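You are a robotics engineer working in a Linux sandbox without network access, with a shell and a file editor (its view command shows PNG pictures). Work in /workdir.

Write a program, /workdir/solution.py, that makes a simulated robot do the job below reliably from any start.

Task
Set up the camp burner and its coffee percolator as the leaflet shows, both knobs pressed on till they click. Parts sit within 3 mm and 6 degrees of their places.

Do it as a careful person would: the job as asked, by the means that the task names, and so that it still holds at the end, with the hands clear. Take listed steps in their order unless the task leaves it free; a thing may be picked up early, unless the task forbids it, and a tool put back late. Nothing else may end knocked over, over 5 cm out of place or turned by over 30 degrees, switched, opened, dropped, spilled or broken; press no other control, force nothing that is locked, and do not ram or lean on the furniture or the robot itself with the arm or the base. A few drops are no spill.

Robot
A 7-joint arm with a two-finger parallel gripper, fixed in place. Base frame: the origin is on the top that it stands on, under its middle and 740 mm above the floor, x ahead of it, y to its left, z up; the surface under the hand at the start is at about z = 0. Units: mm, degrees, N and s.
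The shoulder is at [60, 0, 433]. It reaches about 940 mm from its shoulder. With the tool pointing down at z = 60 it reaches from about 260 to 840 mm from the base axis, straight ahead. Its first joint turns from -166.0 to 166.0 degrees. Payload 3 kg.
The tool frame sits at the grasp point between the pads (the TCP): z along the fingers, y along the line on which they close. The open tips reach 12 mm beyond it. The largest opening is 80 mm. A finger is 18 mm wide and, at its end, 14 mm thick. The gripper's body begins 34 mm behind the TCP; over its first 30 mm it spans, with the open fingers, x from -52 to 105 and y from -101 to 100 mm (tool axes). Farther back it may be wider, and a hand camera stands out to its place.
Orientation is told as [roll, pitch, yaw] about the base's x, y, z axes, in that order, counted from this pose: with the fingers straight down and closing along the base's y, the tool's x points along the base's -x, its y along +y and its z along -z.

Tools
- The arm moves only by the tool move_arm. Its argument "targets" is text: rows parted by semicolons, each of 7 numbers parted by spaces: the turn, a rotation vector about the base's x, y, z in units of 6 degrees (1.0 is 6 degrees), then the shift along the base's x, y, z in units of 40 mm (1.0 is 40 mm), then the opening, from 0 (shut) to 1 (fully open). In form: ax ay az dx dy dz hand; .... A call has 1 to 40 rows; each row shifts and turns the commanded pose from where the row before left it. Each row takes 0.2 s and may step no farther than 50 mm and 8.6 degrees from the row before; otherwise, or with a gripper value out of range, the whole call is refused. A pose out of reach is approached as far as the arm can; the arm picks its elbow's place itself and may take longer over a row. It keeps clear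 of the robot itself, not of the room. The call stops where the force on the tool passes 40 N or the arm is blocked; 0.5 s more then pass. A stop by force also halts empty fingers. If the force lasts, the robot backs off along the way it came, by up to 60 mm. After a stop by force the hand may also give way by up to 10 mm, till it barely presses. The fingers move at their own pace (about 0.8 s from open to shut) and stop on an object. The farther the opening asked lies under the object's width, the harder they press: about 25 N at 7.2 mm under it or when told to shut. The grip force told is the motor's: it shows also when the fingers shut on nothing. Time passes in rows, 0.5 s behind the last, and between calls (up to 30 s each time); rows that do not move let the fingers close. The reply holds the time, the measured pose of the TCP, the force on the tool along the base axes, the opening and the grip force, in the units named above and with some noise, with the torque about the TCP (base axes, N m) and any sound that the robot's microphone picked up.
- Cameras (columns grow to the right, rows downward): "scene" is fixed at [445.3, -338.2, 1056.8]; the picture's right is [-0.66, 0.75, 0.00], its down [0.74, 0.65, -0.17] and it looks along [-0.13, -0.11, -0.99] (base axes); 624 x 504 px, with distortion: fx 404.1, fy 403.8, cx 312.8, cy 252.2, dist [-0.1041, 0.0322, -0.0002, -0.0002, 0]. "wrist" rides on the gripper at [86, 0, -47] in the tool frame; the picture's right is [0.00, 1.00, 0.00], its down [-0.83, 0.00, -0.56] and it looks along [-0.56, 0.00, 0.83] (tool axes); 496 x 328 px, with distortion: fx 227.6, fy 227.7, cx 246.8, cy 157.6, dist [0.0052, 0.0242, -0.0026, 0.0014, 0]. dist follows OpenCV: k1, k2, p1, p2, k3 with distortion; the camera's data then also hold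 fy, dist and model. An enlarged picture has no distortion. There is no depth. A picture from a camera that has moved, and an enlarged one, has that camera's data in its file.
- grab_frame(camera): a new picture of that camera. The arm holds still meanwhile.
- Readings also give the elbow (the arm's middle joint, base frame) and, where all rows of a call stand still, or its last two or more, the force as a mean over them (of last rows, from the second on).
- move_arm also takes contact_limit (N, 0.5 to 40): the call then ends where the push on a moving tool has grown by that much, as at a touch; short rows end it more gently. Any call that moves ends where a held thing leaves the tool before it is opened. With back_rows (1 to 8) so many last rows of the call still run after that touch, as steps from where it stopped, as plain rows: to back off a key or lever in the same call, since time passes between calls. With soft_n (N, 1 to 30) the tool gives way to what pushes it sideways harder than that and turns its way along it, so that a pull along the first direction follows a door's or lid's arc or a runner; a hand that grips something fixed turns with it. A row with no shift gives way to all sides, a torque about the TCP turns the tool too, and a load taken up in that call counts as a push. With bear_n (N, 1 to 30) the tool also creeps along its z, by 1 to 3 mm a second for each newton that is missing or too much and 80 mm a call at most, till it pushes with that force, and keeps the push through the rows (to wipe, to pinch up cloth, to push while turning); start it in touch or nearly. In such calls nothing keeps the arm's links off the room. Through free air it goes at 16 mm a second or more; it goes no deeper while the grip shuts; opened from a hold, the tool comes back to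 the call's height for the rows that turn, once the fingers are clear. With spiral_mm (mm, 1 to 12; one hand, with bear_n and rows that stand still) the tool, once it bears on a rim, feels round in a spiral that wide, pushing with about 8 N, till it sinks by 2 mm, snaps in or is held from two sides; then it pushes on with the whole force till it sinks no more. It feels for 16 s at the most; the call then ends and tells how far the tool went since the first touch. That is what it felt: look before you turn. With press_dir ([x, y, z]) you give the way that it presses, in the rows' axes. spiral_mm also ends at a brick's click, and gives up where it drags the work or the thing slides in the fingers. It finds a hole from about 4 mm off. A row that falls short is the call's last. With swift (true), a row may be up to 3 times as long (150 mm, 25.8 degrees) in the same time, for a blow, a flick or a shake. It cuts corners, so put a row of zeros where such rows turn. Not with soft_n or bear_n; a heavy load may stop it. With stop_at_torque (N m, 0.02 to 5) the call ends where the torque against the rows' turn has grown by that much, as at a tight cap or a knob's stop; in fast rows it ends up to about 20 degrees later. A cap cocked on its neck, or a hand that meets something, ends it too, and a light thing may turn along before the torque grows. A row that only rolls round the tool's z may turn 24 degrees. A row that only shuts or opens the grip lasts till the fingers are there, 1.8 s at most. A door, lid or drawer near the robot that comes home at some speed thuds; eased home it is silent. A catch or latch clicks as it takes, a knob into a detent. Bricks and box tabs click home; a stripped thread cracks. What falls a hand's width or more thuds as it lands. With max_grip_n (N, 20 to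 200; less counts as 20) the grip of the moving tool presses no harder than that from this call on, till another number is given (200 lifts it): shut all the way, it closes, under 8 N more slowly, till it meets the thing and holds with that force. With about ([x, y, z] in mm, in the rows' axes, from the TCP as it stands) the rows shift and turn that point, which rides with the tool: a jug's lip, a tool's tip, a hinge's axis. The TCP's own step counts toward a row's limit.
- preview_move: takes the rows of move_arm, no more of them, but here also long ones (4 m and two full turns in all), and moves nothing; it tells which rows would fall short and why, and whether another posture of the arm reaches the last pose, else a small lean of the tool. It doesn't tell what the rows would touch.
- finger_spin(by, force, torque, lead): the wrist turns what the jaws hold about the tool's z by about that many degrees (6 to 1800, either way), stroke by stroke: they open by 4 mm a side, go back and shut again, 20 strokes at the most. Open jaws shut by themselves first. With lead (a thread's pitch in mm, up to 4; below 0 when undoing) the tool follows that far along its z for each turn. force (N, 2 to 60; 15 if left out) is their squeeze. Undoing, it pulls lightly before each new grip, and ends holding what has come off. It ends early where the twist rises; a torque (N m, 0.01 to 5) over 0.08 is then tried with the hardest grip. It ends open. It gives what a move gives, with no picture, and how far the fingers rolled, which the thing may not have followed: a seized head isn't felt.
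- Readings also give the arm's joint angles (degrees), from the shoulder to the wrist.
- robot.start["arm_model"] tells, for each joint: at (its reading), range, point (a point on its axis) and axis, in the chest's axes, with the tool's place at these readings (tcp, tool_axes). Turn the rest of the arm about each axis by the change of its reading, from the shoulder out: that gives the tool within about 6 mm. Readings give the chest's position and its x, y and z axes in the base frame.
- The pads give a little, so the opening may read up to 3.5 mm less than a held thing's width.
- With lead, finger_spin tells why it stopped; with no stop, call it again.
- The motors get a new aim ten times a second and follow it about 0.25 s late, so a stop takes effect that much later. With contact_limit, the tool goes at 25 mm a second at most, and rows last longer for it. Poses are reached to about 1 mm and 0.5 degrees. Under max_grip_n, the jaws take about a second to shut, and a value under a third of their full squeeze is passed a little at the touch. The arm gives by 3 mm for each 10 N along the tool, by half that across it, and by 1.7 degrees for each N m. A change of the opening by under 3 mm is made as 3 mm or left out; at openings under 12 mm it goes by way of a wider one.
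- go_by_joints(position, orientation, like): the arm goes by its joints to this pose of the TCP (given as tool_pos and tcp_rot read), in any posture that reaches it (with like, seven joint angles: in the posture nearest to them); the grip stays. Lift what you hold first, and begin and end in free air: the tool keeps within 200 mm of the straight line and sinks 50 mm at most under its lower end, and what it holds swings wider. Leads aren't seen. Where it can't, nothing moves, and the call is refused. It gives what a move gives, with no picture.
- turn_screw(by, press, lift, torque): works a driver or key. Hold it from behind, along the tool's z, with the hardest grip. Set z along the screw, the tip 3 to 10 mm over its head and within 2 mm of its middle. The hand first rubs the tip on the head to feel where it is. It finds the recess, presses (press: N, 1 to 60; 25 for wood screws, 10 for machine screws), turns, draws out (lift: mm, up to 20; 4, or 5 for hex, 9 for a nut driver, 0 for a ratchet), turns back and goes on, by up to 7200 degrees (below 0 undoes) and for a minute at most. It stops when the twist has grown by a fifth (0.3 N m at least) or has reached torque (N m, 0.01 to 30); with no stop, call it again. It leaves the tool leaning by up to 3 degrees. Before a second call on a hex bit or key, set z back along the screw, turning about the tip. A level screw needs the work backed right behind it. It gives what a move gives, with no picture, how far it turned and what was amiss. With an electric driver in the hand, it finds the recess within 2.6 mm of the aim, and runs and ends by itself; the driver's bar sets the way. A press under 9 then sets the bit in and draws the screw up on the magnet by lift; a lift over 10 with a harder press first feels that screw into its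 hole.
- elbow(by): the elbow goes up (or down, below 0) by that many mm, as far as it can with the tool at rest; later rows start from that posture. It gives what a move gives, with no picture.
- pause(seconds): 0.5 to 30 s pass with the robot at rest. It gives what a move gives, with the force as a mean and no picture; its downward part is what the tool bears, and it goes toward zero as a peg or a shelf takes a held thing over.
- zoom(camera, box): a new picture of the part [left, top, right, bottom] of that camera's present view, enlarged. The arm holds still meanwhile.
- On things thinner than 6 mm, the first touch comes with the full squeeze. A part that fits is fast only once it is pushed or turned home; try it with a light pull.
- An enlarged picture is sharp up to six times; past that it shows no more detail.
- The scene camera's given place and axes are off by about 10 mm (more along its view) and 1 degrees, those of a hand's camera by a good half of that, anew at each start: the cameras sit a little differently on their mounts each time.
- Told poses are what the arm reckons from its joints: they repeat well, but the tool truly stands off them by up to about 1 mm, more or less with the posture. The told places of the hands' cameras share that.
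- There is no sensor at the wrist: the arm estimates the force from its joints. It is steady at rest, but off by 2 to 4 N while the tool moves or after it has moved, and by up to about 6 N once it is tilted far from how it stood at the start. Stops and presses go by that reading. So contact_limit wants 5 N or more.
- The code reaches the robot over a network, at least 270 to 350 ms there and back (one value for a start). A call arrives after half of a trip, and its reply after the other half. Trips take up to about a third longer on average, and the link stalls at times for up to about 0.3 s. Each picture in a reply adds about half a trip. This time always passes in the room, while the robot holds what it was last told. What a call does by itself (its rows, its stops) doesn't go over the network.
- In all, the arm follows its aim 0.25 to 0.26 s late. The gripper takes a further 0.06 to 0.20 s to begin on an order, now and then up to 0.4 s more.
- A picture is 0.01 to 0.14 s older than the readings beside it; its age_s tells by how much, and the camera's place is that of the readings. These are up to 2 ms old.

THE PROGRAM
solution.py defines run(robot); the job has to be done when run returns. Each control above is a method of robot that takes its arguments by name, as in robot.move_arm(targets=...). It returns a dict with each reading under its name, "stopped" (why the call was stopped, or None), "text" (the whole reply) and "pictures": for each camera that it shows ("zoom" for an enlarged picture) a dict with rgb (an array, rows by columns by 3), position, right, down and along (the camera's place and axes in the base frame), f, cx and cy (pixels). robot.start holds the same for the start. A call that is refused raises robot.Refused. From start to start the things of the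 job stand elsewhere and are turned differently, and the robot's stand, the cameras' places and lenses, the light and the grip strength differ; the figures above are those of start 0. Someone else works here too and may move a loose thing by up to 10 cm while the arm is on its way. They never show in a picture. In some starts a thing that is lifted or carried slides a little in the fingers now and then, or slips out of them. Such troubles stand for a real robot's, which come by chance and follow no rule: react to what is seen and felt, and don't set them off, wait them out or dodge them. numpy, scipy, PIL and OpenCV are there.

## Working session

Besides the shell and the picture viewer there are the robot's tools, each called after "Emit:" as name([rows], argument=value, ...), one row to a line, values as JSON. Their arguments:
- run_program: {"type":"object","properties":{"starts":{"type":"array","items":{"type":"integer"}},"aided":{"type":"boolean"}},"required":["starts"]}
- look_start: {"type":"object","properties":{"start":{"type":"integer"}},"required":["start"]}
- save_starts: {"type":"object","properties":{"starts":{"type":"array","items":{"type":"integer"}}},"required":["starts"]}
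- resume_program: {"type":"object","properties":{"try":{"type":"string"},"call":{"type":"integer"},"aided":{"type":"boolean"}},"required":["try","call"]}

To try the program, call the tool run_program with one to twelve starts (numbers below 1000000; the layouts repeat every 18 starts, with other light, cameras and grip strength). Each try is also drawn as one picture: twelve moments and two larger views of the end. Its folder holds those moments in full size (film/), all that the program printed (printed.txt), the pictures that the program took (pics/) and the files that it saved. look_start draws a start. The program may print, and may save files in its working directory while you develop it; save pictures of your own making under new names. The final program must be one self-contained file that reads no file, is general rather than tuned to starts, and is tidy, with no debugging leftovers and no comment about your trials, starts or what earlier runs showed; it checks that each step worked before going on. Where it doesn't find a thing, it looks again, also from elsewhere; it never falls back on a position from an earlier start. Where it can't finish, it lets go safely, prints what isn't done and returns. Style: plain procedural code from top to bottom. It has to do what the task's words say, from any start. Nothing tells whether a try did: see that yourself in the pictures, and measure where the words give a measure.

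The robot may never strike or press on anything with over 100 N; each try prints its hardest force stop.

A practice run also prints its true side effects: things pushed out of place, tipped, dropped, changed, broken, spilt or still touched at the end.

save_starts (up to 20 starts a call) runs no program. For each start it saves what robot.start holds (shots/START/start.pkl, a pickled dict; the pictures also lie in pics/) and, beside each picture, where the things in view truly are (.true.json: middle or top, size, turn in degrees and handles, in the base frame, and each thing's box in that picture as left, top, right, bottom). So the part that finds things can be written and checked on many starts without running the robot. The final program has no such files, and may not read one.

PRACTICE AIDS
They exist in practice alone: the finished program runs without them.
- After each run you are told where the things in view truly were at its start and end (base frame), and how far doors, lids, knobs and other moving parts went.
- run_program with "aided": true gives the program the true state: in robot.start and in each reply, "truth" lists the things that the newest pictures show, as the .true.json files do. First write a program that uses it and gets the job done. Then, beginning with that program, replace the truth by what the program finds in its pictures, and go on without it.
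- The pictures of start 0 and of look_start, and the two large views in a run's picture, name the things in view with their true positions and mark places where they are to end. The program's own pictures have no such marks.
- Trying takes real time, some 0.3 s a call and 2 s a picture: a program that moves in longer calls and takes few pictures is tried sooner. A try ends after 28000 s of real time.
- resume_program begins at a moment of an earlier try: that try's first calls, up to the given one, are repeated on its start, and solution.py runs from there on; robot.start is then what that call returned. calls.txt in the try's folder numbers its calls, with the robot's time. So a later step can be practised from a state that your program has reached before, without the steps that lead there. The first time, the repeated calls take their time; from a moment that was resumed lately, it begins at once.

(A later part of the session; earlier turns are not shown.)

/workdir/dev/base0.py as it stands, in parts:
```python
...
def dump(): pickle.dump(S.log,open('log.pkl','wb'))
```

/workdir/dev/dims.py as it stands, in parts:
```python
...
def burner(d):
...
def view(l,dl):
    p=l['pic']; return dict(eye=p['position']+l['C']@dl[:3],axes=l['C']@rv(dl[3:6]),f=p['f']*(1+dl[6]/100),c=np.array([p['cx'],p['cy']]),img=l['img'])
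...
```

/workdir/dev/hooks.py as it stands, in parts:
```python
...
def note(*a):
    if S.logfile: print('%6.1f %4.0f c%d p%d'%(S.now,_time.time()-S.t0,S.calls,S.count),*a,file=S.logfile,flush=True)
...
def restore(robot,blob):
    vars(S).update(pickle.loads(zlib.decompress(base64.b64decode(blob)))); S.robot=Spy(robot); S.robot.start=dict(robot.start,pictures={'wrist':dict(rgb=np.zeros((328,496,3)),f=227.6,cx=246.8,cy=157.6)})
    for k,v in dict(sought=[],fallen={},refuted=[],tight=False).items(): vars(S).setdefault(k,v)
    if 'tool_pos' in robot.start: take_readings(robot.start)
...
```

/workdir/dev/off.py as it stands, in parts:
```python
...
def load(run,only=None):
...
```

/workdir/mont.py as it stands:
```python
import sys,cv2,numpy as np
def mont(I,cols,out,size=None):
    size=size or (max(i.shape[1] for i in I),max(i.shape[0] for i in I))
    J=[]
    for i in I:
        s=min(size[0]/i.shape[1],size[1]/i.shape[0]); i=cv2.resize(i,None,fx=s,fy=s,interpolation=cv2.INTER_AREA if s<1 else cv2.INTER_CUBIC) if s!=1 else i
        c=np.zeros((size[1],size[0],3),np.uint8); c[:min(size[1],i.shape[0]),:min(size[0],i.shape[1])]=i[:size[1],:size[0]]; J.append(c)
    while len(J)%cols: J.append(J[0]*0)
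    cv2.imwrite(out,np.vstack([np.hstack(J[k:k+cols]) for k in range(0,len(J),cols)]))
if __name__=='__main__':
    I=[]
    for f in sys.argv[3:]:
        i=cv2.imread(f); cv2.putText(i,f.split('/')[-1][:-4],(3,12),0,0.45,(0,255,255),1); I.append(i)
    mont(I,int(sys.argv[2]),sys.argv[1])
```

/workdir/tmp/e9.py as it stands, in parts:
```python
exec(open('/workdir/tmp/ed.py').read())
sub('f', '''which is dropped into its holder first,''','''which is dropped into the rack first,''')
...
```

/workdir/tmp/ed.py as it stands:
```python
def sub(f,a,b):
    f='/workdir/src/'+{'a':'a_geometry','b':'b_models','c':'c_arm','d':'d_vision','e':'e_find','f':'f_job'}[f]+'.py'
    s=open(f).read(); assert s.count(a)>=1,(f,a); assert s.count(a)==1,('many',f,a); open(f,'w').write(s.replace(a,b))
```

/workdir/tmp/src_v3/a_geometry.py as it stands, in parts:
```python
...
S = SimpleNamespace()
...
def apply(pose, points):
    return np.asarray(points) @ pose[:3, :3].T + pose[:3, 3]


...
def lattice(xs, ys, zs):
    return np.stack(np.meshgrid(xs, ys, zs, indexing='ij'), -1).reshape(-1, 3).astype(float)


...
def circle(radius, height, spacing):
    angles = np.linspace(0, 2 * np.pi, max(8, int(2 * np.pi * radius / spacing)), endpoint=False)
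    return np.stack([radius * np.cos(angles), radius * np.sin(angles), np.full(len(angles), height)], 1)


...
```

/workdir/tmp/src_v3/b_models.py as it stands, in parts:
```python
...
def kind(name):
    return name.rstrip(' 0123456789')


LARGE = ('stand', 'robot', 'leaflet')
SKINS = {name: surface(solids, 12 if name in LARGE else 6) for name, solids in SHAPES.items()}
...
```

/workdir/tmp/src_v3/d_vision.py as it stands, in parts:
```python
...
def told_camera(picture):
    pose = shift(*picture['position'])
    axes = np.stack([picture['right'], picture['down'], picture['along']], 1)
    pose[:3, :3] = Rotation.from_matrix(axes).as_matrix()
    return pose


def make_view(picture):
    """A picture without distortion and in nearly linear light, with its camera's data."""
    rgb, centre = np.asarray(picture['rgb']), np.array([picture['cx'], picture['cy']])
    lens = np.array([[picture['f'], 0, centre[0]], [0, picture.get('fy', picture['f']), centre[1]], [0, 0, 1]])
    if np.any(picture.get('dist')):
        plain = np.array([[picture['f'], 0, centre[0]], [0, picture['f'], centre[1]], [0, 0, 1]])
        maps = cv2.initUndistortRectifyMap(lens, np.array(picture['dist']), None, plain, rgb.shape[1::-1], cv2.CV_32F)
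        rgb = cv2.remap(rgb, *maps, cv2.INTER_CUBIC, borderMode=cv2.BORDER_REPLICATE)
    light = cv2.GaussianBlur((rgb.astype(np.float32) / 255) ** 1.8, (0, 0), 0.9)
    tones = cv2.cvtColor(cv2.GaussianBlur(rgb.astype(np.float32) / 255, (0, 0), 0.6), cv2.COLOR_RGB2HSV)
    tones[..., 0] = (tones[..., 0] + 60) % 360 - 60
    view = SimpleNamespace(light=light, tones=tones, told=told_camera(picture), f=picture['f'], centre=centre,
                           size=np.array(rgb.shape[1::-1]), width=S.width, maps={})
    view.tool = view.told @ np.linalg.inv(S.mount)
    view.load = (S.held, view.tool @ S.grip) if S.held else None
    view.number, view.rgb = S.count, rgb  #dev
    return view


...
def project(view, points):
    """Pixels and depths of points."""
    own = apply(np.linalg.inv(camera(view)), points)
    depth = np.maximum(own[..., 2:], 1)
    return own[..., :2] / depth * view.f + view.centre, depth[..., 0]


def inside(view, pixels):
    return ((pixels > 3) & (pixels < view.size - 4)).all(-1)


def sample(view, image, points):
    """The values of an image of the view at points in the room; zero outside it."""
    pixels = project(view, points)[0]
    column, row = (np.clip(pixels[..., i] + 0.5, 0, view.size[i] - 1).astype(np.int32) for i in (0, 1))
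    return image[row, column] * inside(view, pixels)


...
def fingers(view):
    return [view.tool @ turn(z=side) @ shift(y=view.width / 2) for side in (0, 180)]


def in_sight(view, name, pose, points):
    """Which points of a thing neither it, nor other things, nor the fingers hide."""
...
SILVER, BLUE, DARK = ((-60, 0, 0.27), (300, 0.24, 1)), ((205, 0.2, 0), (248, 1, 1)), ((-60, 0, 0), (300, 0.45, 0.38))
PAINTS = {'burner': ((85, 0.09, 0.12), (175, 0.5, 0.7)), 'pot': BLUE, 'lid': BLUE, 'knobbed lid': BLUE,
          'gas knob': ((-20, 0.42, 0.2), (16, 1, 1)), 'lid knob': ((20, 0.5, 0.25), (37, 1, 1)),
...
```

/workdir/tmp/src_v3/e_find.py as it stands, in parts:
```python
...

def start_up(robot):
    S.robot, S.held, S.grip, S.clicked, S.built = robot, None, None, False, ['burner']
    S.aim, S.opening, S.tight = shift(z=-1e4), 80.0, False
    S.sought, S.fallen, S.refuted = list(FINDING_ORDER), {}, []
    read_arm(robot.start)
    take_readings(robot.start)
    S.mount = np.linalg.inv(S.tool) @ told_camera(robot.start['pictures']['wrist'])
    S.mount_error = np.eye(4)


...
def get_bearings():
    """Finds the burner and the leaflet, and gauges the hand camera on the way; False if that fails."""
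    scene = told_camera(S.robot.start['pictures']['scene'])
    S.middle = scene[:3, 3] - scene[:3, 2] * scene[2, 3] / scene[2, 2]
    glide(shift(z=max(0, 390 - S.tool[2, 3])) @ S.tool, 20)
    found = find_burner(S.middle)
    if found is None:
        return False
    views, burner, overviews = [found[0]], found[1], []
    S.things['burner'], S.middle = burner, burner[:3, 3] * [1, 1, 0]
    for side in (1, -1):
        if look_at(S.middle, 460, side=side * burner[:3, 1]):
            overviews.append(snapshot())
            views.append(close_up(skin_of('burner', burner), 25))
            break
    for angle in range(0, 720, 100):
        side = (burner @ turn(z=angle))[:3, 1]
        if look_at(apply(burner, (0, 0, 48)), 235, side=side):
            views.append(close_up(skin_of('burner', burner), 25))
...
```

View /workdir/tmp/m.png

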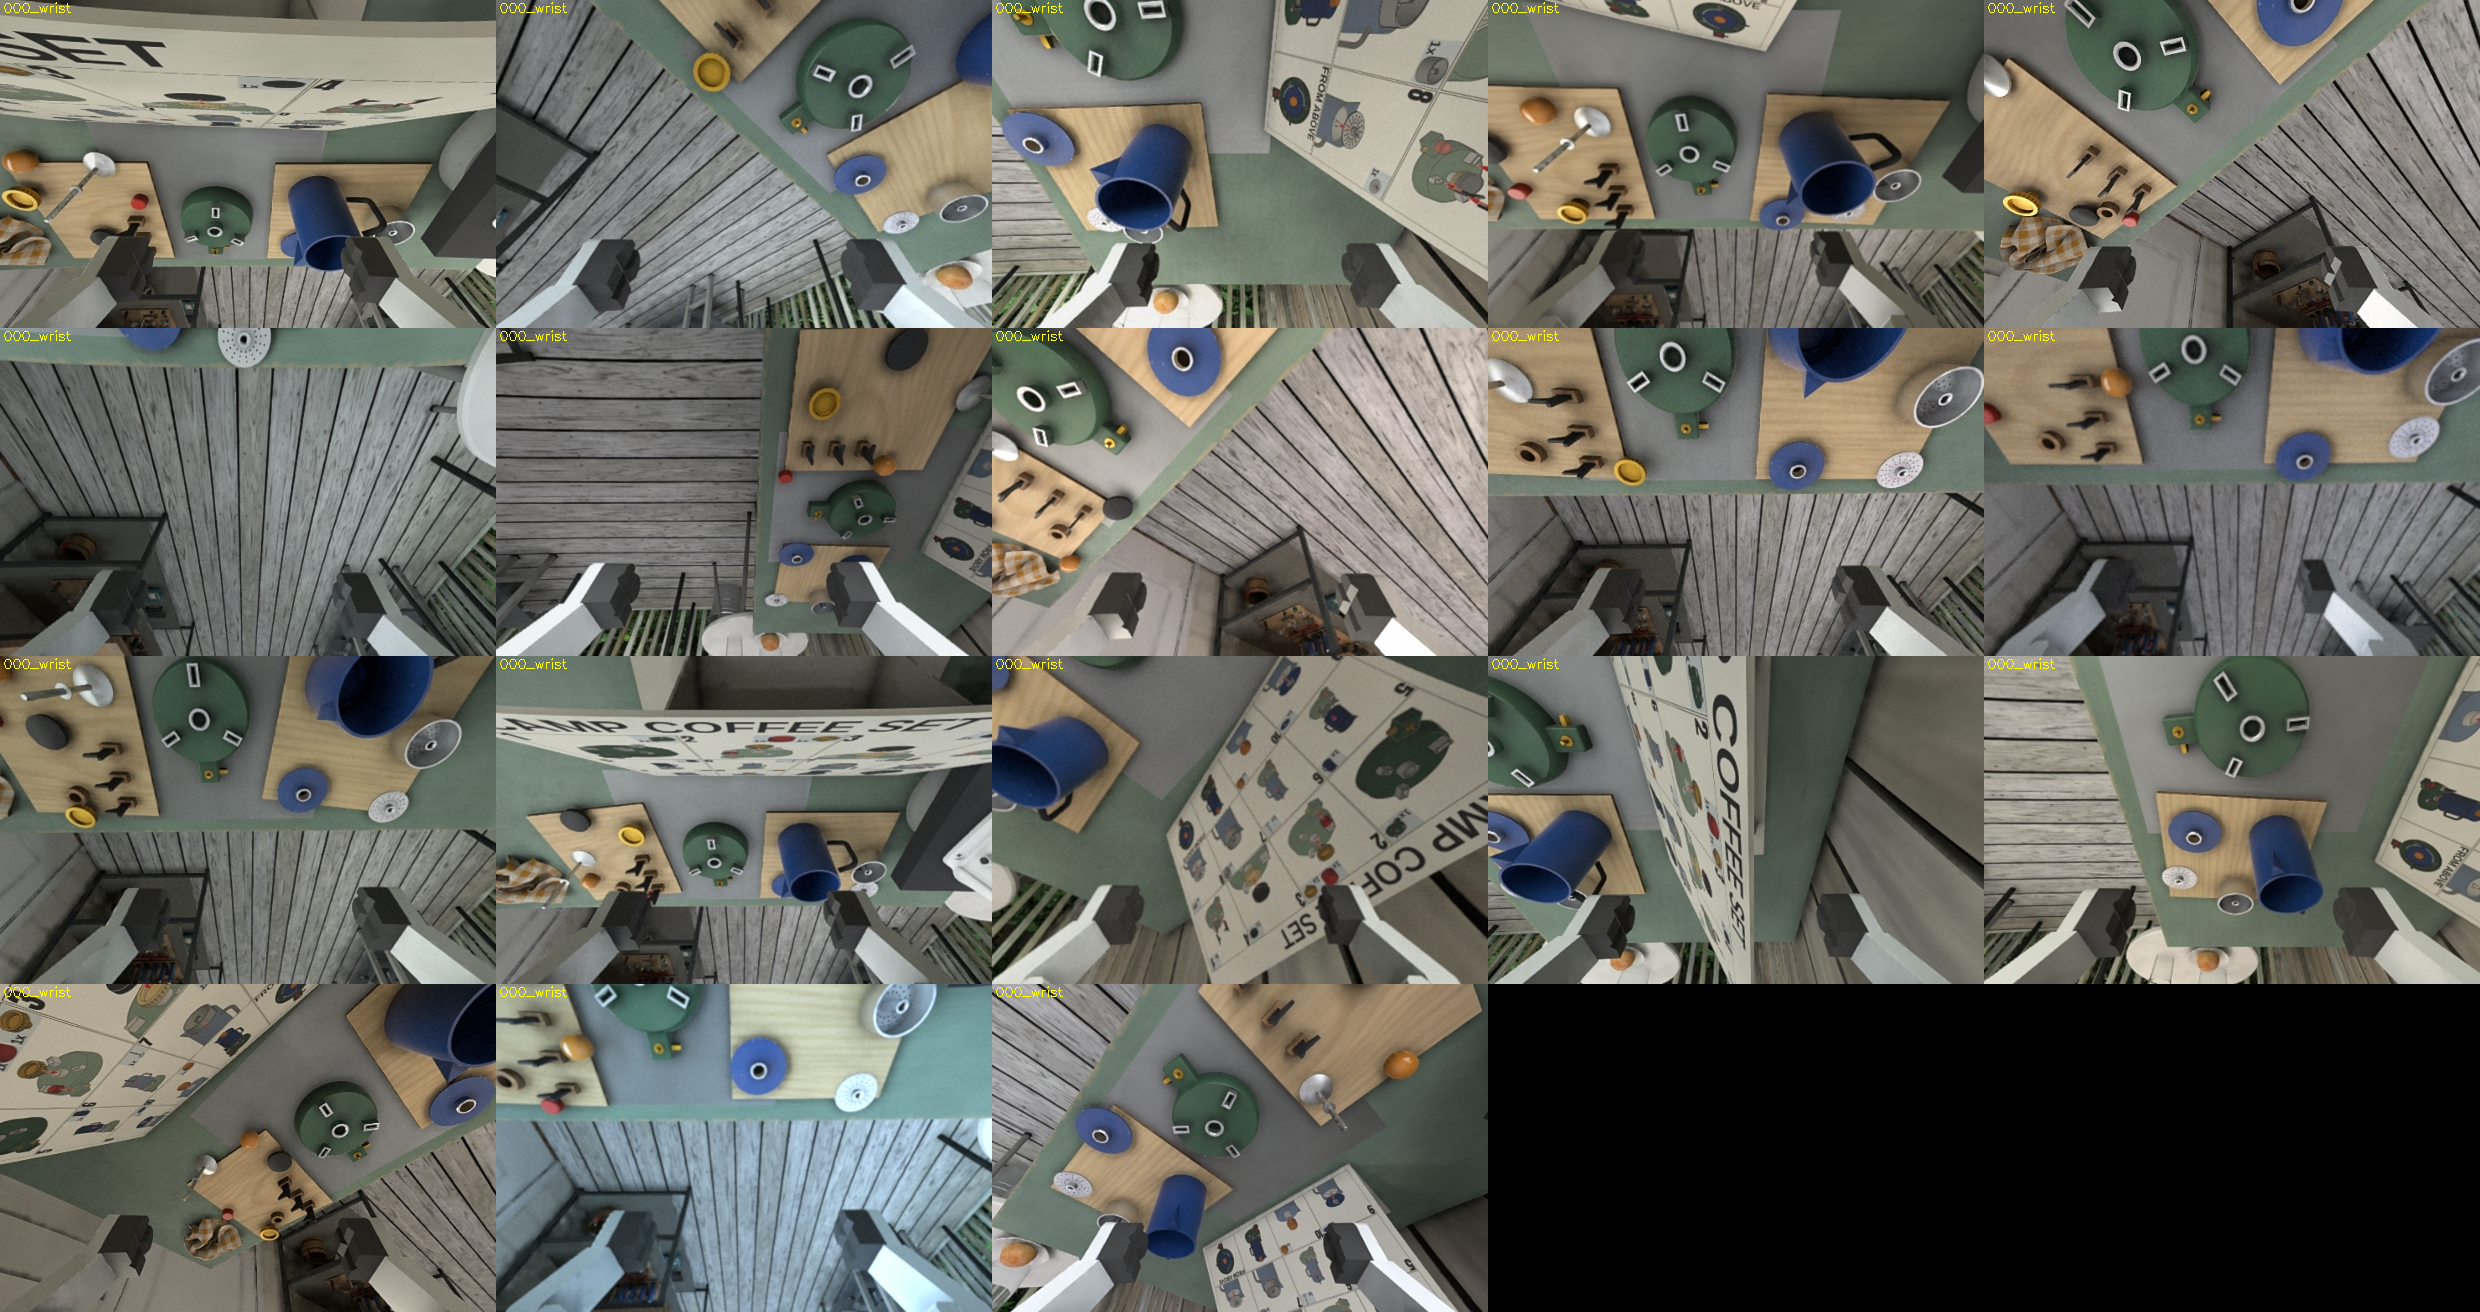

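```bash
cd /workdir && cat > tmp/w1.py <<'E'
import sys; sys.path.insert(0,'/workdir/dev')
from off import *
import pickle
rows=[]
for d in sorted(glob.glob('/workdir/shots/*'),key=lambda d:int(d.split('/')[-1])):
    st=pickle.load(open(d+'/start.pkl','rb')); start_up(SimpleNamespace(start=st))
    v=make_view(st['pictures']['wrist'])
    rgb=v.rgb.astype(float)
    # points on the white shanks
    pts=np.vstack([apply(p,lattice(np.arange(-6,7,2),[0],[0])*0+lattice([9.5],np.arange(11,22,1.5),np.arange(-32,-14,1.5))) for p in fingers(v)])
    pts=np.vstack([apply(v.tool,lattice([9.5],s*(40+np.arange(12,20,1.5)),np.arange(-30,-16,1.5))) for s in (1,-1)])
    px=project(v,pts)[0]; ok=inside(v,px); px=px[ok].astype(int)
    c=rgb[px[:,1],px[:,0]]; c=c[c.max(1)<250]
    g=np.median(c/c.mean(1,keepdims=True),0)
    w=rgb.reshape(-1,3); w=w[(w.max(1)<250)&(w.min(1)>30)]
    gw=np.median(w/w.mean(1,keepdims=True),0)
    sc=np.asarray(st['pictures']['scene']['rgb']).reshape(-1,3).astype(float); sc=sc[(sc.max(1)<250)&(sc.min(1)>30)]
    print(d.split('/')[-1],len(c),g.round(3),int(c.mean()),'| median',gw.round(3),'| scene',np.median(sc/sc.mean(1,keepdims=True),0).round(3))
    if d.endswith('/16') or d.endswith('/1000'):
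        im=np.ascontiguousarray(v.rgb[:,:,::-1]).copy()
        for p in px: im[p[1],p[0]]=(0,0,255)
        rows.append(im)
mont(rows,2,'/workdir/tmp/m.png')
E
python3 tmp/w1.py
```

```text
Traceback (most recent call last):
  File "/workdir/tmp/w1.py", line 10, in <module>
    pts=np.vstack([apply(p,lattice(np.arange(-6,7,2),[0],[0])*0+lattice([9.5],np.arange(11,22,1.5),np.arange(-32,-14,1.5))) for p in fingers(v)])
                           ~~~~~~~~~~~~~~~~~~~~~~~~~~~~~~~~~~~~^~~~~~~~~~~~~~~~~~~~~~~~~~~~~~~~~~~~~~~~~~~~~~~~~~~~~~~~~~~
ValueError: operands could not be broadcast together with shapes (7,3) (96,3) 
```

```bash
cd /workdir && sed -i '/np.arange(-6,7,2)/d' tmp/w1.py && python3 tmp/w1.py
```

```text
0 36 [1.015 1.024 0.967] 133 | median [1.038 1.028 0.931] | scene [1.045 1.021 0.932]
1 23 [0.957 1.008 1.033] 153 | median [0.98  1.014 1.003] | scene [1.023 1.01  0.965]
2 36 [1.003 1.015 0.985] 190 | median [1.014 1.022 0.942] | scene [1.026 1.009 0.962]
3 36 [1.07  1.035 0.892] 85 | median [1.032 1.02  0.934] | scene [1.039 1.007 0.949]
4 36 [1.021 1.011 0.976] 140 | median [1.028 1.007 0.964] | scene [1.015 1.01  0.97 ]
5 36 [0.97  1.034 0.992] 99 | median [0.978 1.023 0.997] | scene [0.974 1.024 0.996]
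6 36 [0.976 1.004 1.018] 197 | median [1.008 1.007 0.985] | scene [1.034 0.998 0.966]
7 31 [1.054 1.004 0.942] 172 | median [1.05  1.    0.947] | scene [1.006 1.023 0.968]
8 36 [1.017 1.013 0.968] 150 | median [1.026 1.013 0.961] | scene [1.027 1.013 0.955]
9 36 [0.966 1.008 1.03 ] 94 | median [0.994 1.004 1.003] | scene [0.987 1.012 0.997]
10 36 [0.988 1.034 0.977] 148 | median [1.003 1.034 0.96 ] | scene [1.059 1.019 0.92 ]
11 36 [1.024 1.035 0.941] 88 | median [1.002 1.024 0.971] | scene [1.009 1.009 0.976]
12 36 [1.006 1.021 0.974] 179 | median [1.051 1.022 0.924] | scene [1.052 1.014 0.927]
13 36 [0.993 1.027 0.975] 126 | median [1.025 1.029 0.945] | scene [1.058 1.026 0.912]
14 36 [1.023 1.023 0.96 ] 152 | median [1.035 1.023 0.932] | scene [1.015 1.023 0.957]
15 36 [1.049 1.023 0.932] 113 | median [1.06  1.021 0.91 ] | scene [1.015 1.035 0.946]
16 29 [0.852 1.028 1.12 ] 148 | median [0.872 1.028 1.102] | scene [0.978 1.009 1.009]
17 18 [0.973 1.003 1.025] 201 | median [1.    1.012 0.976] | scene [0.997 1.009 0.988]
1000 36 [0.976 1.012 1.013] 100 | median [0.98  1.    1.017] | scene [0.986 1.01  1.   ]
1001 36 [0.961 1.008 1.029] 85 | median [0.985 1.009 1.008] | scene [0.968 1.005 1.026]
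1002 36 [0.981 1.017 1.001] 199 | median [1.008 1.024 0.959] | scene [0.997 1.018 0.98 ]
1003 36 [0.945 1.    1.05 ] 129 | median [0.966 1.002 1.024] | scene [0.988 0.997 1.01 ]
1004 36 [1.038 1.029 0.933] 142 | median [1.065 1.029 0.902] | scene [1.027 1.004 0.961]
1005 36 [1.013 1.017 0.969] 119 | median [1.015 1.014 0.969] | scene [1.039 1.005 0.952]
1006 36 [1.056 1.028 0.924] 154 | median [1.044 1.028 0.902] | scene [1.083 1.014 0.898]
1007 22 [1.112 1.02  0.87 ] 158 | median [1.053 1.022 0.912] | scene [1.052 1.026 0.918]
1008 36 [1.03  1.021 0.948] 170 | median [1.042 1.019 0.936] | scene [1.076 1.008 0.911]
1009 36 [0.9   1.03  1.069] 133 | median [0.922 1.037 1.032] | scene [0.979 1.023 0.994]
1010 36 [0.986 1.009 1.005] 194 | median [1.01  1.018 0.958] | scene [1.005 1.021 0.968]
1011 42 [0.997 1.033 0.97 ] 98 | median [0.972 1.02  1.   ] | scene [1.007 1.    0.987]
1012 36 [1.017 1.03  0.955] 134 | median [1.042 1.034 0.917] | scene [1.056 1.02  0.92 ]
1013 36 [1.014 1.033 0.954] 113 | median [1.01  1.024 0.965] | scene [1.022 1.026 0.949]
1014 36 [1.004 1.001 0.994] 217 | median [1.031 1.009 0.956] | scene [0.981 1.018 0.997]
1015 36 [0.96  1.013 1.025] 125 | median [0.99  1.012 0.996] | scene [1.039 1.008 0.948]
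1016 36 [1.1   1.022 0.875] 118 | median [1.07  1.012 0.908] | scene [1.083 1.003 0.909]
1017 36 [1.037 1.021 0.944] 134 | median [1.035 1.01  0.953] | scene [1.018 1.031 0.944]
1018 36 [1.001 1.034 0.968] 122 | median [1.008 1.034 0.945] | scene [1.019 1.013 0.965]
1019 36 [1.014 1.01  0.974] 117 | median [0.995 1.008 0.977] | scene [1.018 1.011 0.965]
```

View /workdir/tmp/m.png

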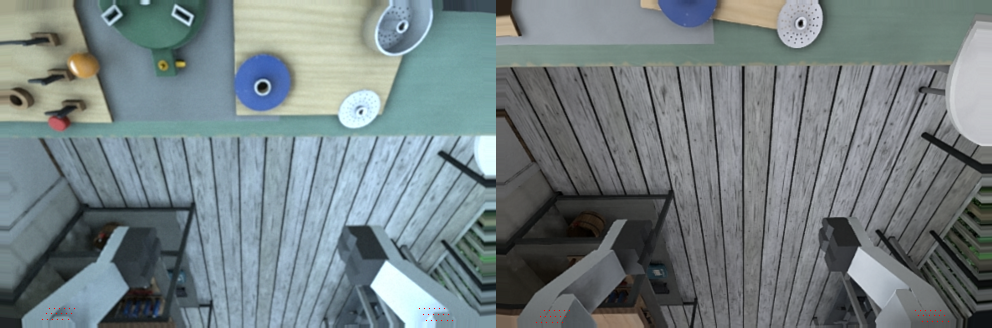

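```bash
cd /workdir && cat > tmp/w2.py <<'E'
import sys; sys.path.insert(0,'/workdir/dev')
from off import *
out={}
runs=[r for r in sorted(glob.glob('/workdir/runs/0*_start*')) if os.path.basename(r)[:3] in ('017','019','025','026','029','035','036','037','039')]
for r in runs:
    try: L=pickle.load(open(r+'/log.pkl','rb'))
    except Exception as e: print(r,e); continue
    recs=L['records']
    n=[x for x in recs if x['held']]; n=n[0]['number'] if n else len(recs)
    things=recs[min(n,len(recs))-2]['things']
    if 'burner' not in things or len(things)<10: print('few',r); continue
    n=min(n,60)
    V=load(r,only=range(1,n)); S.mount_error=L['mount_error']; S.things=dict(things)
    D={}
    def add(k,c):
        if len(c): D.setdefault(k,[]).append(np.median(c,0))
    for v in V:
        if not v.on_hand: continue
        rgb=cv2.GaussianBlur(np.ascontiguousarray(v.rgb).astype(np.float32),(0,0),0.6)
        def at(pts):
            px=project(v,pts)[0]; px=(px[inside(v,px)]+.5).astype(int); return rgb[px[:,1],px[:,0]]
        if v.wide:
            add('median',rgb.reshape(-1,3)[::7])
            c=at(np.vstack([apply(v.tool,lattice([9.5],s*(v.width/2+np.arange(12,20,1.5)),np.arange(-30,-16,1.5))) for s in (1,-1)])); add('finger',c[c.max(1)<250])
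        b=things['burner']; ring=apply(b,np.vstack([circle(rr,0,6) for rr in (80,85)])); ring=ring[in_sight(v,'burner',b,ring)]
        if len(ring)>60: add('mat',at(ring))
        for name,pose in things.items():
            if name in LARGE or name=='rack' or not inside(v,project(v,pose[:3,3])[0]): continue
            sk=SKINS[kind(name)]; sk=sk[::max(1,len(sk)//150)]; vis=in_sight(v,name,pose,apply(pose,sk))
            if vis.sum()>8: add(kind(name),at(apply(pose,sk[vis]*[.9,.9,1])))
            if name=='support 2': add('board',at(apply(pose,circle(24,0,6))))
    out[os.path.basename(r)]={k:np.array(c) for k,c in D.items()}
    print(os.path.basename(r),*['%s %s±%.3f'%(k,np.median(np.array(D[k])/np.mean(D[k],1,keepdims=True),0).round(2),np.std(np.array(D[k])[:,0]/np.mean(D[k],1))) for k in ('mat','finger','median') if k in D],flush=True)
pickle.dump(out,open('/workdir/tmp/colours.pkl','wb'))
E
timeout 570 python3 tmp/w2.py
```

```text
Traceback (most recent call last):
  File "/workdir/tmp/w2.py", line 29, in <module>
    sk=SKINS[kind(name)]; sk=sk[::max(1,len(sk)//150)]; vis=in_sight(v,name,pose,apply(pose,sk))
                                                            ~~~~~~~~^^^^^^^^^^^^^^^^^^^^^^^^^^^^
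  File "<string>", line 664, in in_sight
KeyError: 'wooden ring'
```

```bash
cd /workdir && sed -i "s/    if 'burner' not in things or/    things={k:p for k,p in things.items() if kind(k) in SHAPES}\n    if 'burner' not in things or/" tmp/w2.py && timeout 570 python3 tmp/w2.py
```

```text
017_start36 mat [1.01 1.02 0.97]±0.008 finger [1.   1.02 0.98]±0.011 median [1.07 1.03 0.89]±0.015
017_start37 mat [1.   1.01 0.99]±0.005 finger [1.01 1.01 0.98]±0.010 median [1.04 1.04 0.93]±0.019
017_start38 mat [1.08 1.   0.92]±0.007 finger [1.07 1.01 0.92]±0.019 median [1.12 1.01 0.87]±0.025
017_start39 mat [1.01 1.01 0.98]±0.005 finger [1.01 1.01 0.98]±0.006 median [1.02 1.04 0.94]±0.015
019_start40 mat [0.99 1.02 0.99]±0.005 finger [0.99 1.01 1.01]±0.002 median [1.02 1.04 0.94]±0.011
019_start41 mat [0.96 1.03 1.01]±0.005 finger [0.96 1.02 1.02]±0.004 median [1.   1.05 0.95]±0.017
019_start42 mat [0.96 1.   1.03]±0.005 finger [0.96 1.   1.05]±0.007 median [0.98 1.02 1.01]±0.021
019_start43 mat [0.99 1.   1.01]±0.006 finger [0.99 1.   1.01]±0.006 median [0.99 1.04 0.97]±0.025
025_start44 mat [1.02 1.   0.98]±0.004 finger [1.01 1.   1.  ]±0.006 median [1.02 1.04 0.95]±0.015
025_start45 mat [0.98 1.02 1.01]±0.004 finger [0.98 1.02 1.  ]±0.006 median [1.01 1.04 0.96]±0.017
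025_start46 mat [1.04 1.01 0.95]±0.006 finger [1.05 1.01 0.94]±0.014 median [1.09 1.04 0.88]±0.018
025_start47 mat [0.98 1.02 1.  ]±0.006 median [1.02 1.03 0.95]±0.019
025_start48 mat [0.98 1.   1.02]±0.006 median [1.02 1.03 0.97]±0.026
025_start49 mat [1.01 1.   1.  ]±0.008 finger [1.   1.   1.01]±0.005 median [1.05 1.02 0.93]±0.013
026_start50 mat [0.98 0.99 1.03]±0.006 median [1.01 1.03 0.95]±0.024
026_start51 mat [0.97 1.01 1.02]±0.005 finger [0.96 1.   1.04]±0.003 median [0.99 1.02 0.99]±0.014
026_start52 mat [0.99 1.03 0.98]±0.005 finger [1.   1.02 0.98]±0.006 median [1.02 1.05 0.94]±0.017
026_start53 mat [0.99 1.01 1.01]±0.004 median [1.02 1.03 0.96]±0.023
026_start54 mat [0.97 1.01 1.02]±0.003 finger [0.97 1.01 1.03]±0.005 median [1.   1.02 0.98]±0.022
026_start55 mat [1.03 1.   0.97]±0.007 finger [1.03 1.01 0.96]±0.012 median [1.07 1.03 0.9 ]±0.022
026_start56 mat [1.04 1.01 0.95]±0.005 median [1.08 1.02 0.9 ]±0.025
026_start57 mat [0.95 1.02 1.03]±0.004 finger [0.95 1.03 1.03]±0.006 median [0.96 1.05 0.99]±0.013
026_start58 mat [1.   1.02 0.97]±0.006 finger [1.   1.02 0.98]±0.003 median [1.02 1.04 0.94]±0.014
026_start59 mat [1.01 1.   0.99]±0.004 median [1.03 1.02 0.95]±0.020
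026_start60 mat [1. 1. 1.]±0.006 finger [1.01 1.01 0.99]±0.011 median [1.03 1.02 0.95]±0.019
026_start61 mat [0.94 1.01 1.04]±0.002 finger [0.94 1.   1.05]±0.006 median [0.94 1.06 1.  ]±0.024
029_start10 mat [0.98 1.03 0.99]±0.004 finger [0.98 1.03 1.  ]±0.007 median [1.   1.06 0.94]±0.018
029_start3 mat [1.01 1.01 0.97]±0.007 finger [1.02 1.01 0.97]±0.008 median [1.05 1.04 0.91]±0.019
029_start4 mat [1.01 1.01 0.98]±0.006 finger [1.   1.01 0.99]±0.005 median [1.03 1.03 0.94]±0.020
029_start6 mat [0.98 1.01 1.01]±0.004 finger [0.98 1.01 1.02]±0.009 median [1.04 1.03 0.93]±0.028
035_start10 mat [0.98 1.03 0.99]±0.004 finger [0.98 1.03 1.  ]±0.006 median [1.01 1.06 0.94]±0.017
035_start3 mat [1.01 1.01 0.97]±0.004 finger [1.01 1.01 0.97]±0.005 median [1.06 1.03 0.91]±0.017
036_start62 mat [1.02 1.01 0.97]±0.007 finger [1.01 1.01 0.98]±0.009 median [1.04 1.03 0.92]±0.024
036_start63 mat [1.   1.01 0.98]±0.003 finger [1.   1.02 0.98]±0.008 median [1.05 1.04 0.91]±0.024
036_start64 mat [1.01 1.01 0.98]±0.003 finger [1.   1.02 0.98]±0.008 median [1.06 1.05 0.91]±0.031
036_start65 mat [0.97 1.01 1.02]±0.005 finger [0.97 1.01 1.03]±0.003 median [0.98 1.04 0.98]±0.009
036_start66 mat [0.99 0.99 1.02]±0.006 finger [0.99 0.99 1.01]±0.010 median [1.02 1.   0.98]±0.017
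036_start67 mat [0.98 1.02 1.  ]±0.005 finger [0.98 1.03 1.  ]±0.006 median [1.02 1.05 0.93]±0.019
037_start68 mat [1.01 1.02 0.98]±0.004 finger [1.   1.01 0.99]±0.007 median [1.06 1.04 0.9 ]±0.023
037_start69 mat [0.97 1.02 1.01]±0.003 finger [0.97 1.01 1.01]±0.006 median [0.99 1.05 0.96]±0.021
037_start70 mat [0.99 1.   1.  ]±0.005 finger [1.   1.01 0.99]±0.009 median [1.03 1.02 0.95]±0.017
037_start71 mat [1.   1.02 0.98]±0.005 median [1.01 1.04 0.95]±0.011
037_start72 mat [1.02 1.02 0.96]±0.010 finger [0.99 1.01 0.99]±0.007 median [1.05 1.03 0.92]±0.025
037_start73 mat [1.01 1.02 0.98]±0.007 finger [1.   1.03 0.98]±0.011 median [1.02 1.06 0.92]±0.015
037_start74 mat [1.02 1.02 0.96]±0.005 median [1.08 1.04 0.89]±0.023
037_start75 mat [1.   1.01 1.  ]±0.004 finger [0.99 1.   1.01]±0.007 median [1.02 1.02 0.96]±0.019
037_start76 mat [0.98 1.03 0.99]±0.004 median [1.01 1.07 0.92]±0.035
037_start77 mat [0.96 1.02 1.03]±0.005 finger [0.95 1.01 1.04]±0.005 median [0.98 1.03 0.98]±0.015
037_start78 mat [1.01 1.   0.99]±0.008 finger [1.01 1.01 0.98]±0.014 median [1.05 1.01 0.94]±0.020
037_start79 mat [0.98 1.01 1.01]±0.011 finger [0.99 1.01 0.99]±0.005 median [1.02 1.03 0.94]±0.021
039_start11 mat [0.97 1.01 1.01]±0.004 finger [0.97 1.01 1.02]±0.008 median [0.99 1.04 0.97]±0.020
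039_start13 mat [0.99 1.02 0.99]±0.007 finger [0.98 1.02 1.  ]±0.005 median [1.03 1.05 0.93]±0.014
039_start16 mat [0.86 1.03 1.11]±0.005 finger [0.85 1.02 1.13]±0.007 median [0.87 1.05 1.08]±0.020
039_start9 mat [0.97 1.   1.02]±0.005 finger [0.96 1.   1.04]±0.006 median [0.99 1.02 0.99]±0.019
```

```bash
cd /workdir && cat > tmp/w3.py <<'E'
import pickle,numpy as np,cv2
np.set_printoptions(suppress=True,linewidth=200)
O=pickle.load(open('/workdir/tmp/colours.pkl','rb'))
def hsv(c):
    t=cv2.cvtColor((c/255).astype(np.float32)[None],cv2.COLOR_RGB2HSV)[0]; t[:,0]=(t[:,0]+60)%360-60; return t
names=sorted({k for D in O.values() for k in D}-{'finger','median'})
for k in names:
    for mode in (0,1):
        T=[];A=[]
        for r,D in O.items():
            if k not in D: continue
            m=np.median(D['mat']/D['mat'].mean(1,keepdims=True),0)/[1,1.01,.99]
            t=hsv(D[k]/(m if mode else 1)); T.append(np.median(t,0)); A.append(t)
        T=np.array(T);A=np.vstack(A)
        print('%-15s'%k,'bal' if mode else 'raw','starts H %4.0f..%4.0f S %.2f..%.2f V %.2f..%.2f'%(*np.array([T.min(0),T.max(0)]).T.ravel(),),' views 2-98%%: H %4.0f..%4.0f S %.2f..%.2f V %.2f..%.2f'%(*np.percentile(A,[2,98],axis=0).T.ravel(),))
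E
python3 tmp/w3.py
```

```text
basket          raw starts H  -34.. 273 S 0.01..0.32 V 0.40..0.71  views 2-98%: H  -24.. 263 S 0.01..0.32 V 0.38..0.72
basket          bal starts H  -32.. 217 S 0.01..0.34 V 0.41..0.70  views 2-98%: H  -46.. 286 S 0.00..0.34 V 0.38..0.71
board           raw starts H   29..  42 S 0.18..0.41 V 0.41..0.73  views 2-98%: H   30..  44 S 0.11..0.41 V 0.37..0.74
board           bal starts H   34..  48 S 0.05..0.37 V 0.42..0.72  views 2-98%: H   32..  52 S 0.04..0.38 V 0.38..0.74
burner          raw starts H  101.. 163 S 0.21..0.37 V 0.27..0.45  views 2-98%: H  102.. 162 S 0.18..0.36 V 0.24..0.46
burner          bal starts H  121.. 135 S 0.21..0.26 V 0.27..0.44  views 2-98%: H  114.. 137 S 0.17..0.28 V 0.24..0.46
burner cap      raw starts H  -23.. 278 S 0.01..0.21 V 0.12..0.28  views 2-98%: H  -25.. 261 S 0.01..0.35 V 0.12..0.63
burner cap      bal starts H  -10.. 257 S 0.01..0.20 V 0.12..0.27  views 2-98%: H  -48.. 279 S 0.00..0.36 V 0.12..0.64
burner head     raw starts H   35.. 156 S 0.04..0.82 V 0.40..0.86  views 2-98%: H   34.. 145 S 0.04..0.83 V 0.34..0.91
burner head     bal starts H   35.. 148 S 0.02..0.81 V 0.40..0.86  views 2-98%: H   34.. 157 S 0.01..0.83 V 0.34..0.91
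gas knob        raw starts H   -1..  44 S 0.08..0.78 V 0.43..0.80  views 2-98%: H   -0.. 161 S 0.05..0.78 V 0.35..0.83
gas knob        bal starts H    2..  50 S 0.06..0.78 V 0.42..0.81  views 2-98%: H    2.. 199 S 0.02..0.77 V 0.35..0.84
holder          raw starts H   27..  31 S 0.18..0.49 V 0.34..0.60  views 2-98%: H   27..  62 S 0.17..0.57 V 0.24..0.71
holder          bal starts H   30..  44 S 0.05..0.48 V 0.34..0.57  views 2-98%: H   28.. 101 S 0.03..0.52 V 0.24..0.65
lid             raw starts H  218.. 227 S 0.36..0.59 V 0.39..0.67  views 2-98%: H   41.. 228 S 0.18..0.58 V 0.37..0.70
lid             bal starts H  220.. 226 S 0.36..0.47 V 0.40..0.64  views 2-98%: H   36.. 228 S 0.20..0.51 V 0.37..0.68
lid knob        raw starts H   28..  35 S 0.34..0.74 V 0.48..0.83  views 2-98%: H   27..  36 S 0.34..0.77 V 0.39..0.80
lid knob        bal starts H   28..  36 S 0.34..0.73 V 0.48..0.84  views 2-98%: H   26..  36 S 0.34..0.77 V 0.39..0.80
mat             raw starts H   18.. 235 S 0.01..0.23 V 0.30..0.51  views 2-98%: H   18.. 223 S 0.01..0.22 V 0.27..0.54
mat             bal starts H   81..  96 S 0.02..0.03 V 0.30..0.51  views 2-98%: H   52.. 180 S 0.01..0.04 V 0.27..0.53
pot             raw starts H  213.. 224 S 0.49..0.73 V 0.16..0.40  views 2-98%: H  210.. 228 S 0.37..0.81 V 0.13..0.51
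pot             bal starts H  213.. 224 S 0.51..0.73 V 0.16..0.37  views 2-98%: H  211.. 229 S 0.36..0.79 V 0.13..0.49
pump stem       raw starts H    6.. 219 S 0.01..0.21 V 0.33..0.68  views 2-98%: H  -11.. 230 S 0.01..0.21 V 0.33..0.74
pump stem       bal starts H   28.. 121 S 0.01..0.12 V 0.33..0.69  views 2-98%: H    0.. 229 S 0.01..0.15 V 0.33..0.73
spreader plate  raw starts H  -20.. 274 S 0.01..0.33 V 0.58..0.98  views 2-98%: H  -35.. 282 S 0.00..0.34 V 0.45..0.99
spreader plate  bal starts H  -37.. 272 S 0.00..0.33 V 0.58..0.99  views 2-98%: H  -46.. 288 S 0.00..0.34 V 0.45..1.00
support         raw starts H   23..  49 S 0.15..0.39 V 0.12..0.33  views 2-98%: H   14.. 160 S 0.03..0.43 V 0.09..0.52
support         bal starts H   29..  40 S 0.11..0.35 V 0.12..0.31  views 2-98%: H   19.. 125 S 0.02..0.41 V 0.09..0.52
```

```bash
cd /workdir && cat >> tmp/w3.py <<'E'
print('----')
for k in ('board','lid knob','burner head','gas knob','burner cap','lid','burner'):
    for mode in (0,1):
        T={}
        for r,D in O.items():
            if k not in D: continue
            m=np.median(D['mat']/D['mat'].mean(1,keepdims=True),0)/[1,1.01,.99]
            T[r]=np.median(hsv(D[k]/(m if mode else 1)),0)
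        A=np.array(list(T.values()))
        print('%-12s'%k,'bal' if mode else 'raw',np.percentile(A,[5,50,95],axis=0).T.round(2).tolist(),'16:',T['039_start16'].round(2),'38:',T['017_start38'].round(2))
E
python3 tmp/w3.py | sed -n '/----/,$p'
```

```text
----Traceback (most recent call last):
  File "/workdir/tmp/w3.py", line 25, in <module>
    print('%-12s'%k,'bal' if mode else 'raw',np.percentile(A,[5,50,95],axis=0).T.round(2).tolist(),'16:',T['039_start16'].round(2),'38:',T['017_start38'].round(2))
                                                                                                         ~^^^^^^^^^^^^^^^
KeyError: '039_start16'
```

```bash
cd /workdir && sed -i "s/T\['039_start16'\].round(2)/T.get('039_start16',np.zeros(3)).round(2)/; s/T\['017_start38'\].round(2)/T.get('017_start38',np.zeros(3)).round(2)/" tmp/w3.py && python3 tmp/w3.py | sed -n '/----/,$p'
```

```text
----
board        raw [[32.06, 35.29, 40.54], [0.28, 0.34, 0.39], [0.44, 0.55, 0.69]] 16: [0. 0. 0.] 38: [28.71  0.18  0.73]
board        bal [[33.87, 34.81, 36.08], [0.33, 0.35, 0.37], [0.44, 0.57, 0.7]] 16: [0. 0. 0.] 38: [48.08  0.05  0.67]
lid knob     raw [[28.54, 30.52, 34.14], [0.4, 0.68, 0.72], [0.48, 0.61, 0.74]] 16: [0. 0. 0.] 38: [27.76  0.74  0.71]
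lid knob     bal [[29.17, 30.19, 32.87], [0.4, 0.69, 0.72], [0.49, 0.61, 0.75]] 16: [0. 0. 0.] 38: [30.6   0.7   0.66]
burner head  raw [[37.9, 41.02, 47.03], [0.37, 0.74, 0.8], [0.44, 0.58, 0.81]] 16: [49.41  0.68  0.54] 38: [37.5   0.79  0.62]
burner head  bal [[39.52, 40.9, 43.16], [0.36, 0.74, 0.78], [0.44, 0.59, 0.82]] 16: [39.54  0.75  0.62] 38: [41.7   0.75  0.57]
gas knob     raw [[2.0, 3.53, 32.79], [0.4, 0.66, 0.72], [0.45, 0.58, 0.74]] 16: [-0.51  0.51  0.59] 38: [4.15 0.74 0.71]
gas knob     bal [[2.86, 3.57, 33.53], [0.36, 0.67, 0.7], [0.46, 0.58, 0.75]] 16: [3.57 0.62 0.69] 38: [3.3  0.69 0.65]
burner cap   raw [[-3.27, 69.27, 231.35], [0.02, 0.05, 0.13], [0.14, 0.19, 0.25]] 16: [0. 0. 0.] 38: [24.38  0.14  0.28]
burner cap   bal [[9.31, 34.63, 216.25], [0.01, 0.02, 0.1], [0.14, 0.18, 0.25]] 16: [0. 0. 0.] 38: [144.2    0.01   0.26]
lid          raw [[220.72, 223.44, 226.0], [0.37, 0.45, 0.51], [0.42, 0.47, 0.6]] 16: [220.86   0.59   0.67] 38: [226.66   0.36   0.5 ]
lid          bal [[222.6, 223.89, 224.98], [0.38, 0.45, 0.47], [0.42, 0.47, 0.58]] 16: [223.82   0.46   0.6 ] 38: [223.36   0.45   0.54]
burner       raw [[113.54, 131.02, 143.97], [0.22, 0.24, 0.28], [0.27, 0.34, 0.42]] 16: [162.76   0.37   0.39] 38: [100.98   0.25   0.37]
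burner       bal [[125.27, 129.09, 131.91], [0.22, 0.24, 0.25], [0.27, 0.33, 0.42]] 16: [134.64   0.25   0.38] 38: [129.48   0.25   0.38]
```

```bash
cd /workdir && cat tmp/ed.py && cp -r src tmp/src_v4 && python3 - <<'E'
exec(open('/workdir/tmp/ed.py').read())
sub('d','''    tones = cv2.cvtColor(cv2.GaussianBlur(rgb.astype(np.float32) / 255, (0, 0), 0.6), cv2.COLOR_RGB2HSV)
''','''    balanced = np.minimum(rgb / S.cast, 255 / S.cast.max()).astype(np.float32) / 255
    tones = cv2.cvtColor(cv2.GaussianBlur(balanced, (0, 0), 0.6), cv2.COLOR_RGB2HSV)
''')
sub('d','''    view = SimpleNamespace(light=light, tones=tones, told=told_camera(picture), f=picture['f'], centre=centre,
                           size=np.array(rgb.shape[1::-1]), width=S.width, maps={})''','''    view = SimpleNamespace(rgb=rgb, light=light, tones=tones, told=told_camera(picture), f=picture['f'],
                           centre=centre, size=np.array(rgb.shape[1::-1]), width=S.width, maps={})''')
sub('d',"    view.number, view.rgb = S.count, rgb  #dev","    view.number = S.count  #dev")
sub('d',"'burner': ((85, 0.09, 0.12), (175, 0.5, 0.7))","'burner': ((70, 0.09, 0.12), (185, 0.55, 0.7))")
sub('e','''def start_up(robot):''','''def colour_cast(view, burner):
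    """How the camera and the light tint the grey mat round the burner."""
    mat = apply(burner, np.vstack([circle(radius, 0, 4) for radius in (80, 85)]))
    mat = mat[in_sight(view, 'burner', burner, mat)]
    colours = np.stack([sample(view, view.rgb[..., channel], mat) + 1.0 for channel in range(3)], 1)
    return np.median(colours / colours.mean(1, keepdims=True), 0)


def start_up(robot):''')
sub('e','''    S.mount_error = np.eye(4)
''','''    S.mount_error, S.cast = np.eye(4), np.ones(3)
''')
sub('e','''    S.things['burner'], S.middle = burner, burner[:3, 3] * [1, 1, 0]
''','''    S.things['burner'], S.middle, S.cast = burner, burner[:3, 3] * [1, 1, 0], colour_cast(*found)
    note('cast', S.cast.round(2))  #dev
''')
E
sed -i "s/refuted=\[\],tight=False/refuted=[],tight=False,cast=np.ones(3)/" dev/hooks.py
grep -n "force\|stop\|row" runs/039_start16/log.txt | head -12 | cut -c1-260; python3 - <<'E'
import pickle,numpy as np
np.set_printoptions(suppress=True,precision=1)
L=pickle.load(open('/workdir/runs/039_start16/log.pkl','rb')); T=L['things']
print(T['leaflet'],T['burner'])
for p in [(-270,-230,275),(-346,-125,0),(60,0,0)]: print(np.linalg.inv(T['leaflet'])@[*p,1])
E
```

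```text
def sub(f,a,b):
    f='/workdir/src/'+{'a':'a_geometry','b':'b_models','c':'c_arm','d':'d_vision','e':'e_find','f':'f_job'}[f]+'.py'
    s=open(f).read(); assert s.count(a)>=1,(f,a); assert s.count(a)==1,('many',f,a); open(f,'w').write(s.replace(a,b))
384:1242.3 1646 c371 p225   < move_arm [-267.8, -235.8, 277.2] [0.3, -0.8, -0.8] 79.9 row 23: the force on the tool passed its limit at 40 N (the readings are from after the stop); the commanded pose is now the measured one
386:1243.8 1647 c372 p225   < move_arm [-273.7, -231.3, 276.8] [-2.1, -0.1, -2.5] 79.9 row 3: the force on the tool passed its limit at 63 N (the readings are from after the stop); the commanded pose is now the measured one
388:1245.3 1648 c373 p225   < move_arm [-277.3, -227.7, 274.5] [0.2, -0.5, -0.9] 79.9 row 4: the force on the tool passed its limit at 43 N (the readings are from after the stop); the commanded pose is now the measured one
390:1247.1 1650 c374 p225   < move_arm [-271.7, -230.9, 274.0] [-0.8, 0.0, -1.8] 79.9 row 5: the force on the tool passed its limit at 44 N (the readings are from after the stop); the commanded pose is now the measured one
392:1248.8 1651 c375 p225   < move_arm [-268.2, -233.6, 273.5] [-1.9, 0.6, -1.4] 79.9 row 5: the force on the tool passed its limit at 42 N (the readings are from after the stop); the commanded pose is now the measured one
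394:1250.9 1653 c376 p225   < move_arm [-262.9, -230.5, 275.5] [-1.1, -0.7, -2.5] 79.9 row 6: the force on the tool passed its limit at 40 N (the readings are from after the stop); the commanded pose is now the measured one
396:1252.4 1654 c377 p225   < move_arm [-264.7, -228.2, 275.0] [-0.1, -0.7, -1.6] 79.9 row 3: the force on the tool passed its limit at 44 N (the readings are from after the stop); the commanded pose is now the measured one
398:1253.8 1655 c378 p225   < move_arm [-265.1, -223.9, 273.3] [0.3, -0.3, -2.0] 79.9 row 3: the force on the tool passed its limit at 58 N (the readings are from after the stop); the commanded pose is now the measured one
400:1255.2 1656 c379 p225   < move_arm [-269.4, -219.3, 272.6] [-1.0, -1.1, -1.4] 79.9 row 3: the force on the tool passed its limit at 48 N (the readings are from after the stop); the commanded pose is now the measured one
403:1256.8 1658 c380 p225   < move_arm [-272.3, -231.1, 279.2] [-1.7, -0.2, -1.4] 79.9 row 4: the force on the tool passed its limit at 40 N (the readings are from after the stop); the commanded pose is now the measured one
405:1258.4 1659 c381 p225   < move_arm [-275.9, -250.3, 287.3] [-0.4, -0.8, -2.0] 79.9 row 4: the force on the tool passed its limit at 42 N (the readings are from after the stop); the commanded pose is now the measured one
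407:1260.1 1660 c382 p225   < move_arm [-281.5, -266.9, 296.5] [0.3, -0.2, -0.3] 79.9 row 4: the force on the tool passed its limit at 59 N (the readings are from after the stop); the commanded pose is now the measured one
[[   0.1   -1.     0.   -75.4]
 [   1.     0.1    0.  -469.4]
 [   0.     0.     1.     0. ]
 [   0.     0.     0.     1. ]] [[  -0.    -1.     0.   127.4]
 [   1.    -0.     0.  -485.6]
 [   0.     0.     1.     0. ]
 [   0.     0.     0.     1. ]]
[215.3 221.  275.    1. ]
[310.8 308.6  -0.    1. ]
[481.9 -80.2  -0.    1. ]
```

```bash
cd /workdir && python3 mont.py tmp/m.png 3 $(for i in 16 0 11 13 12 17; do echo shots/$i/pics/000_scene.png; done)
```

```text
(no output)
```

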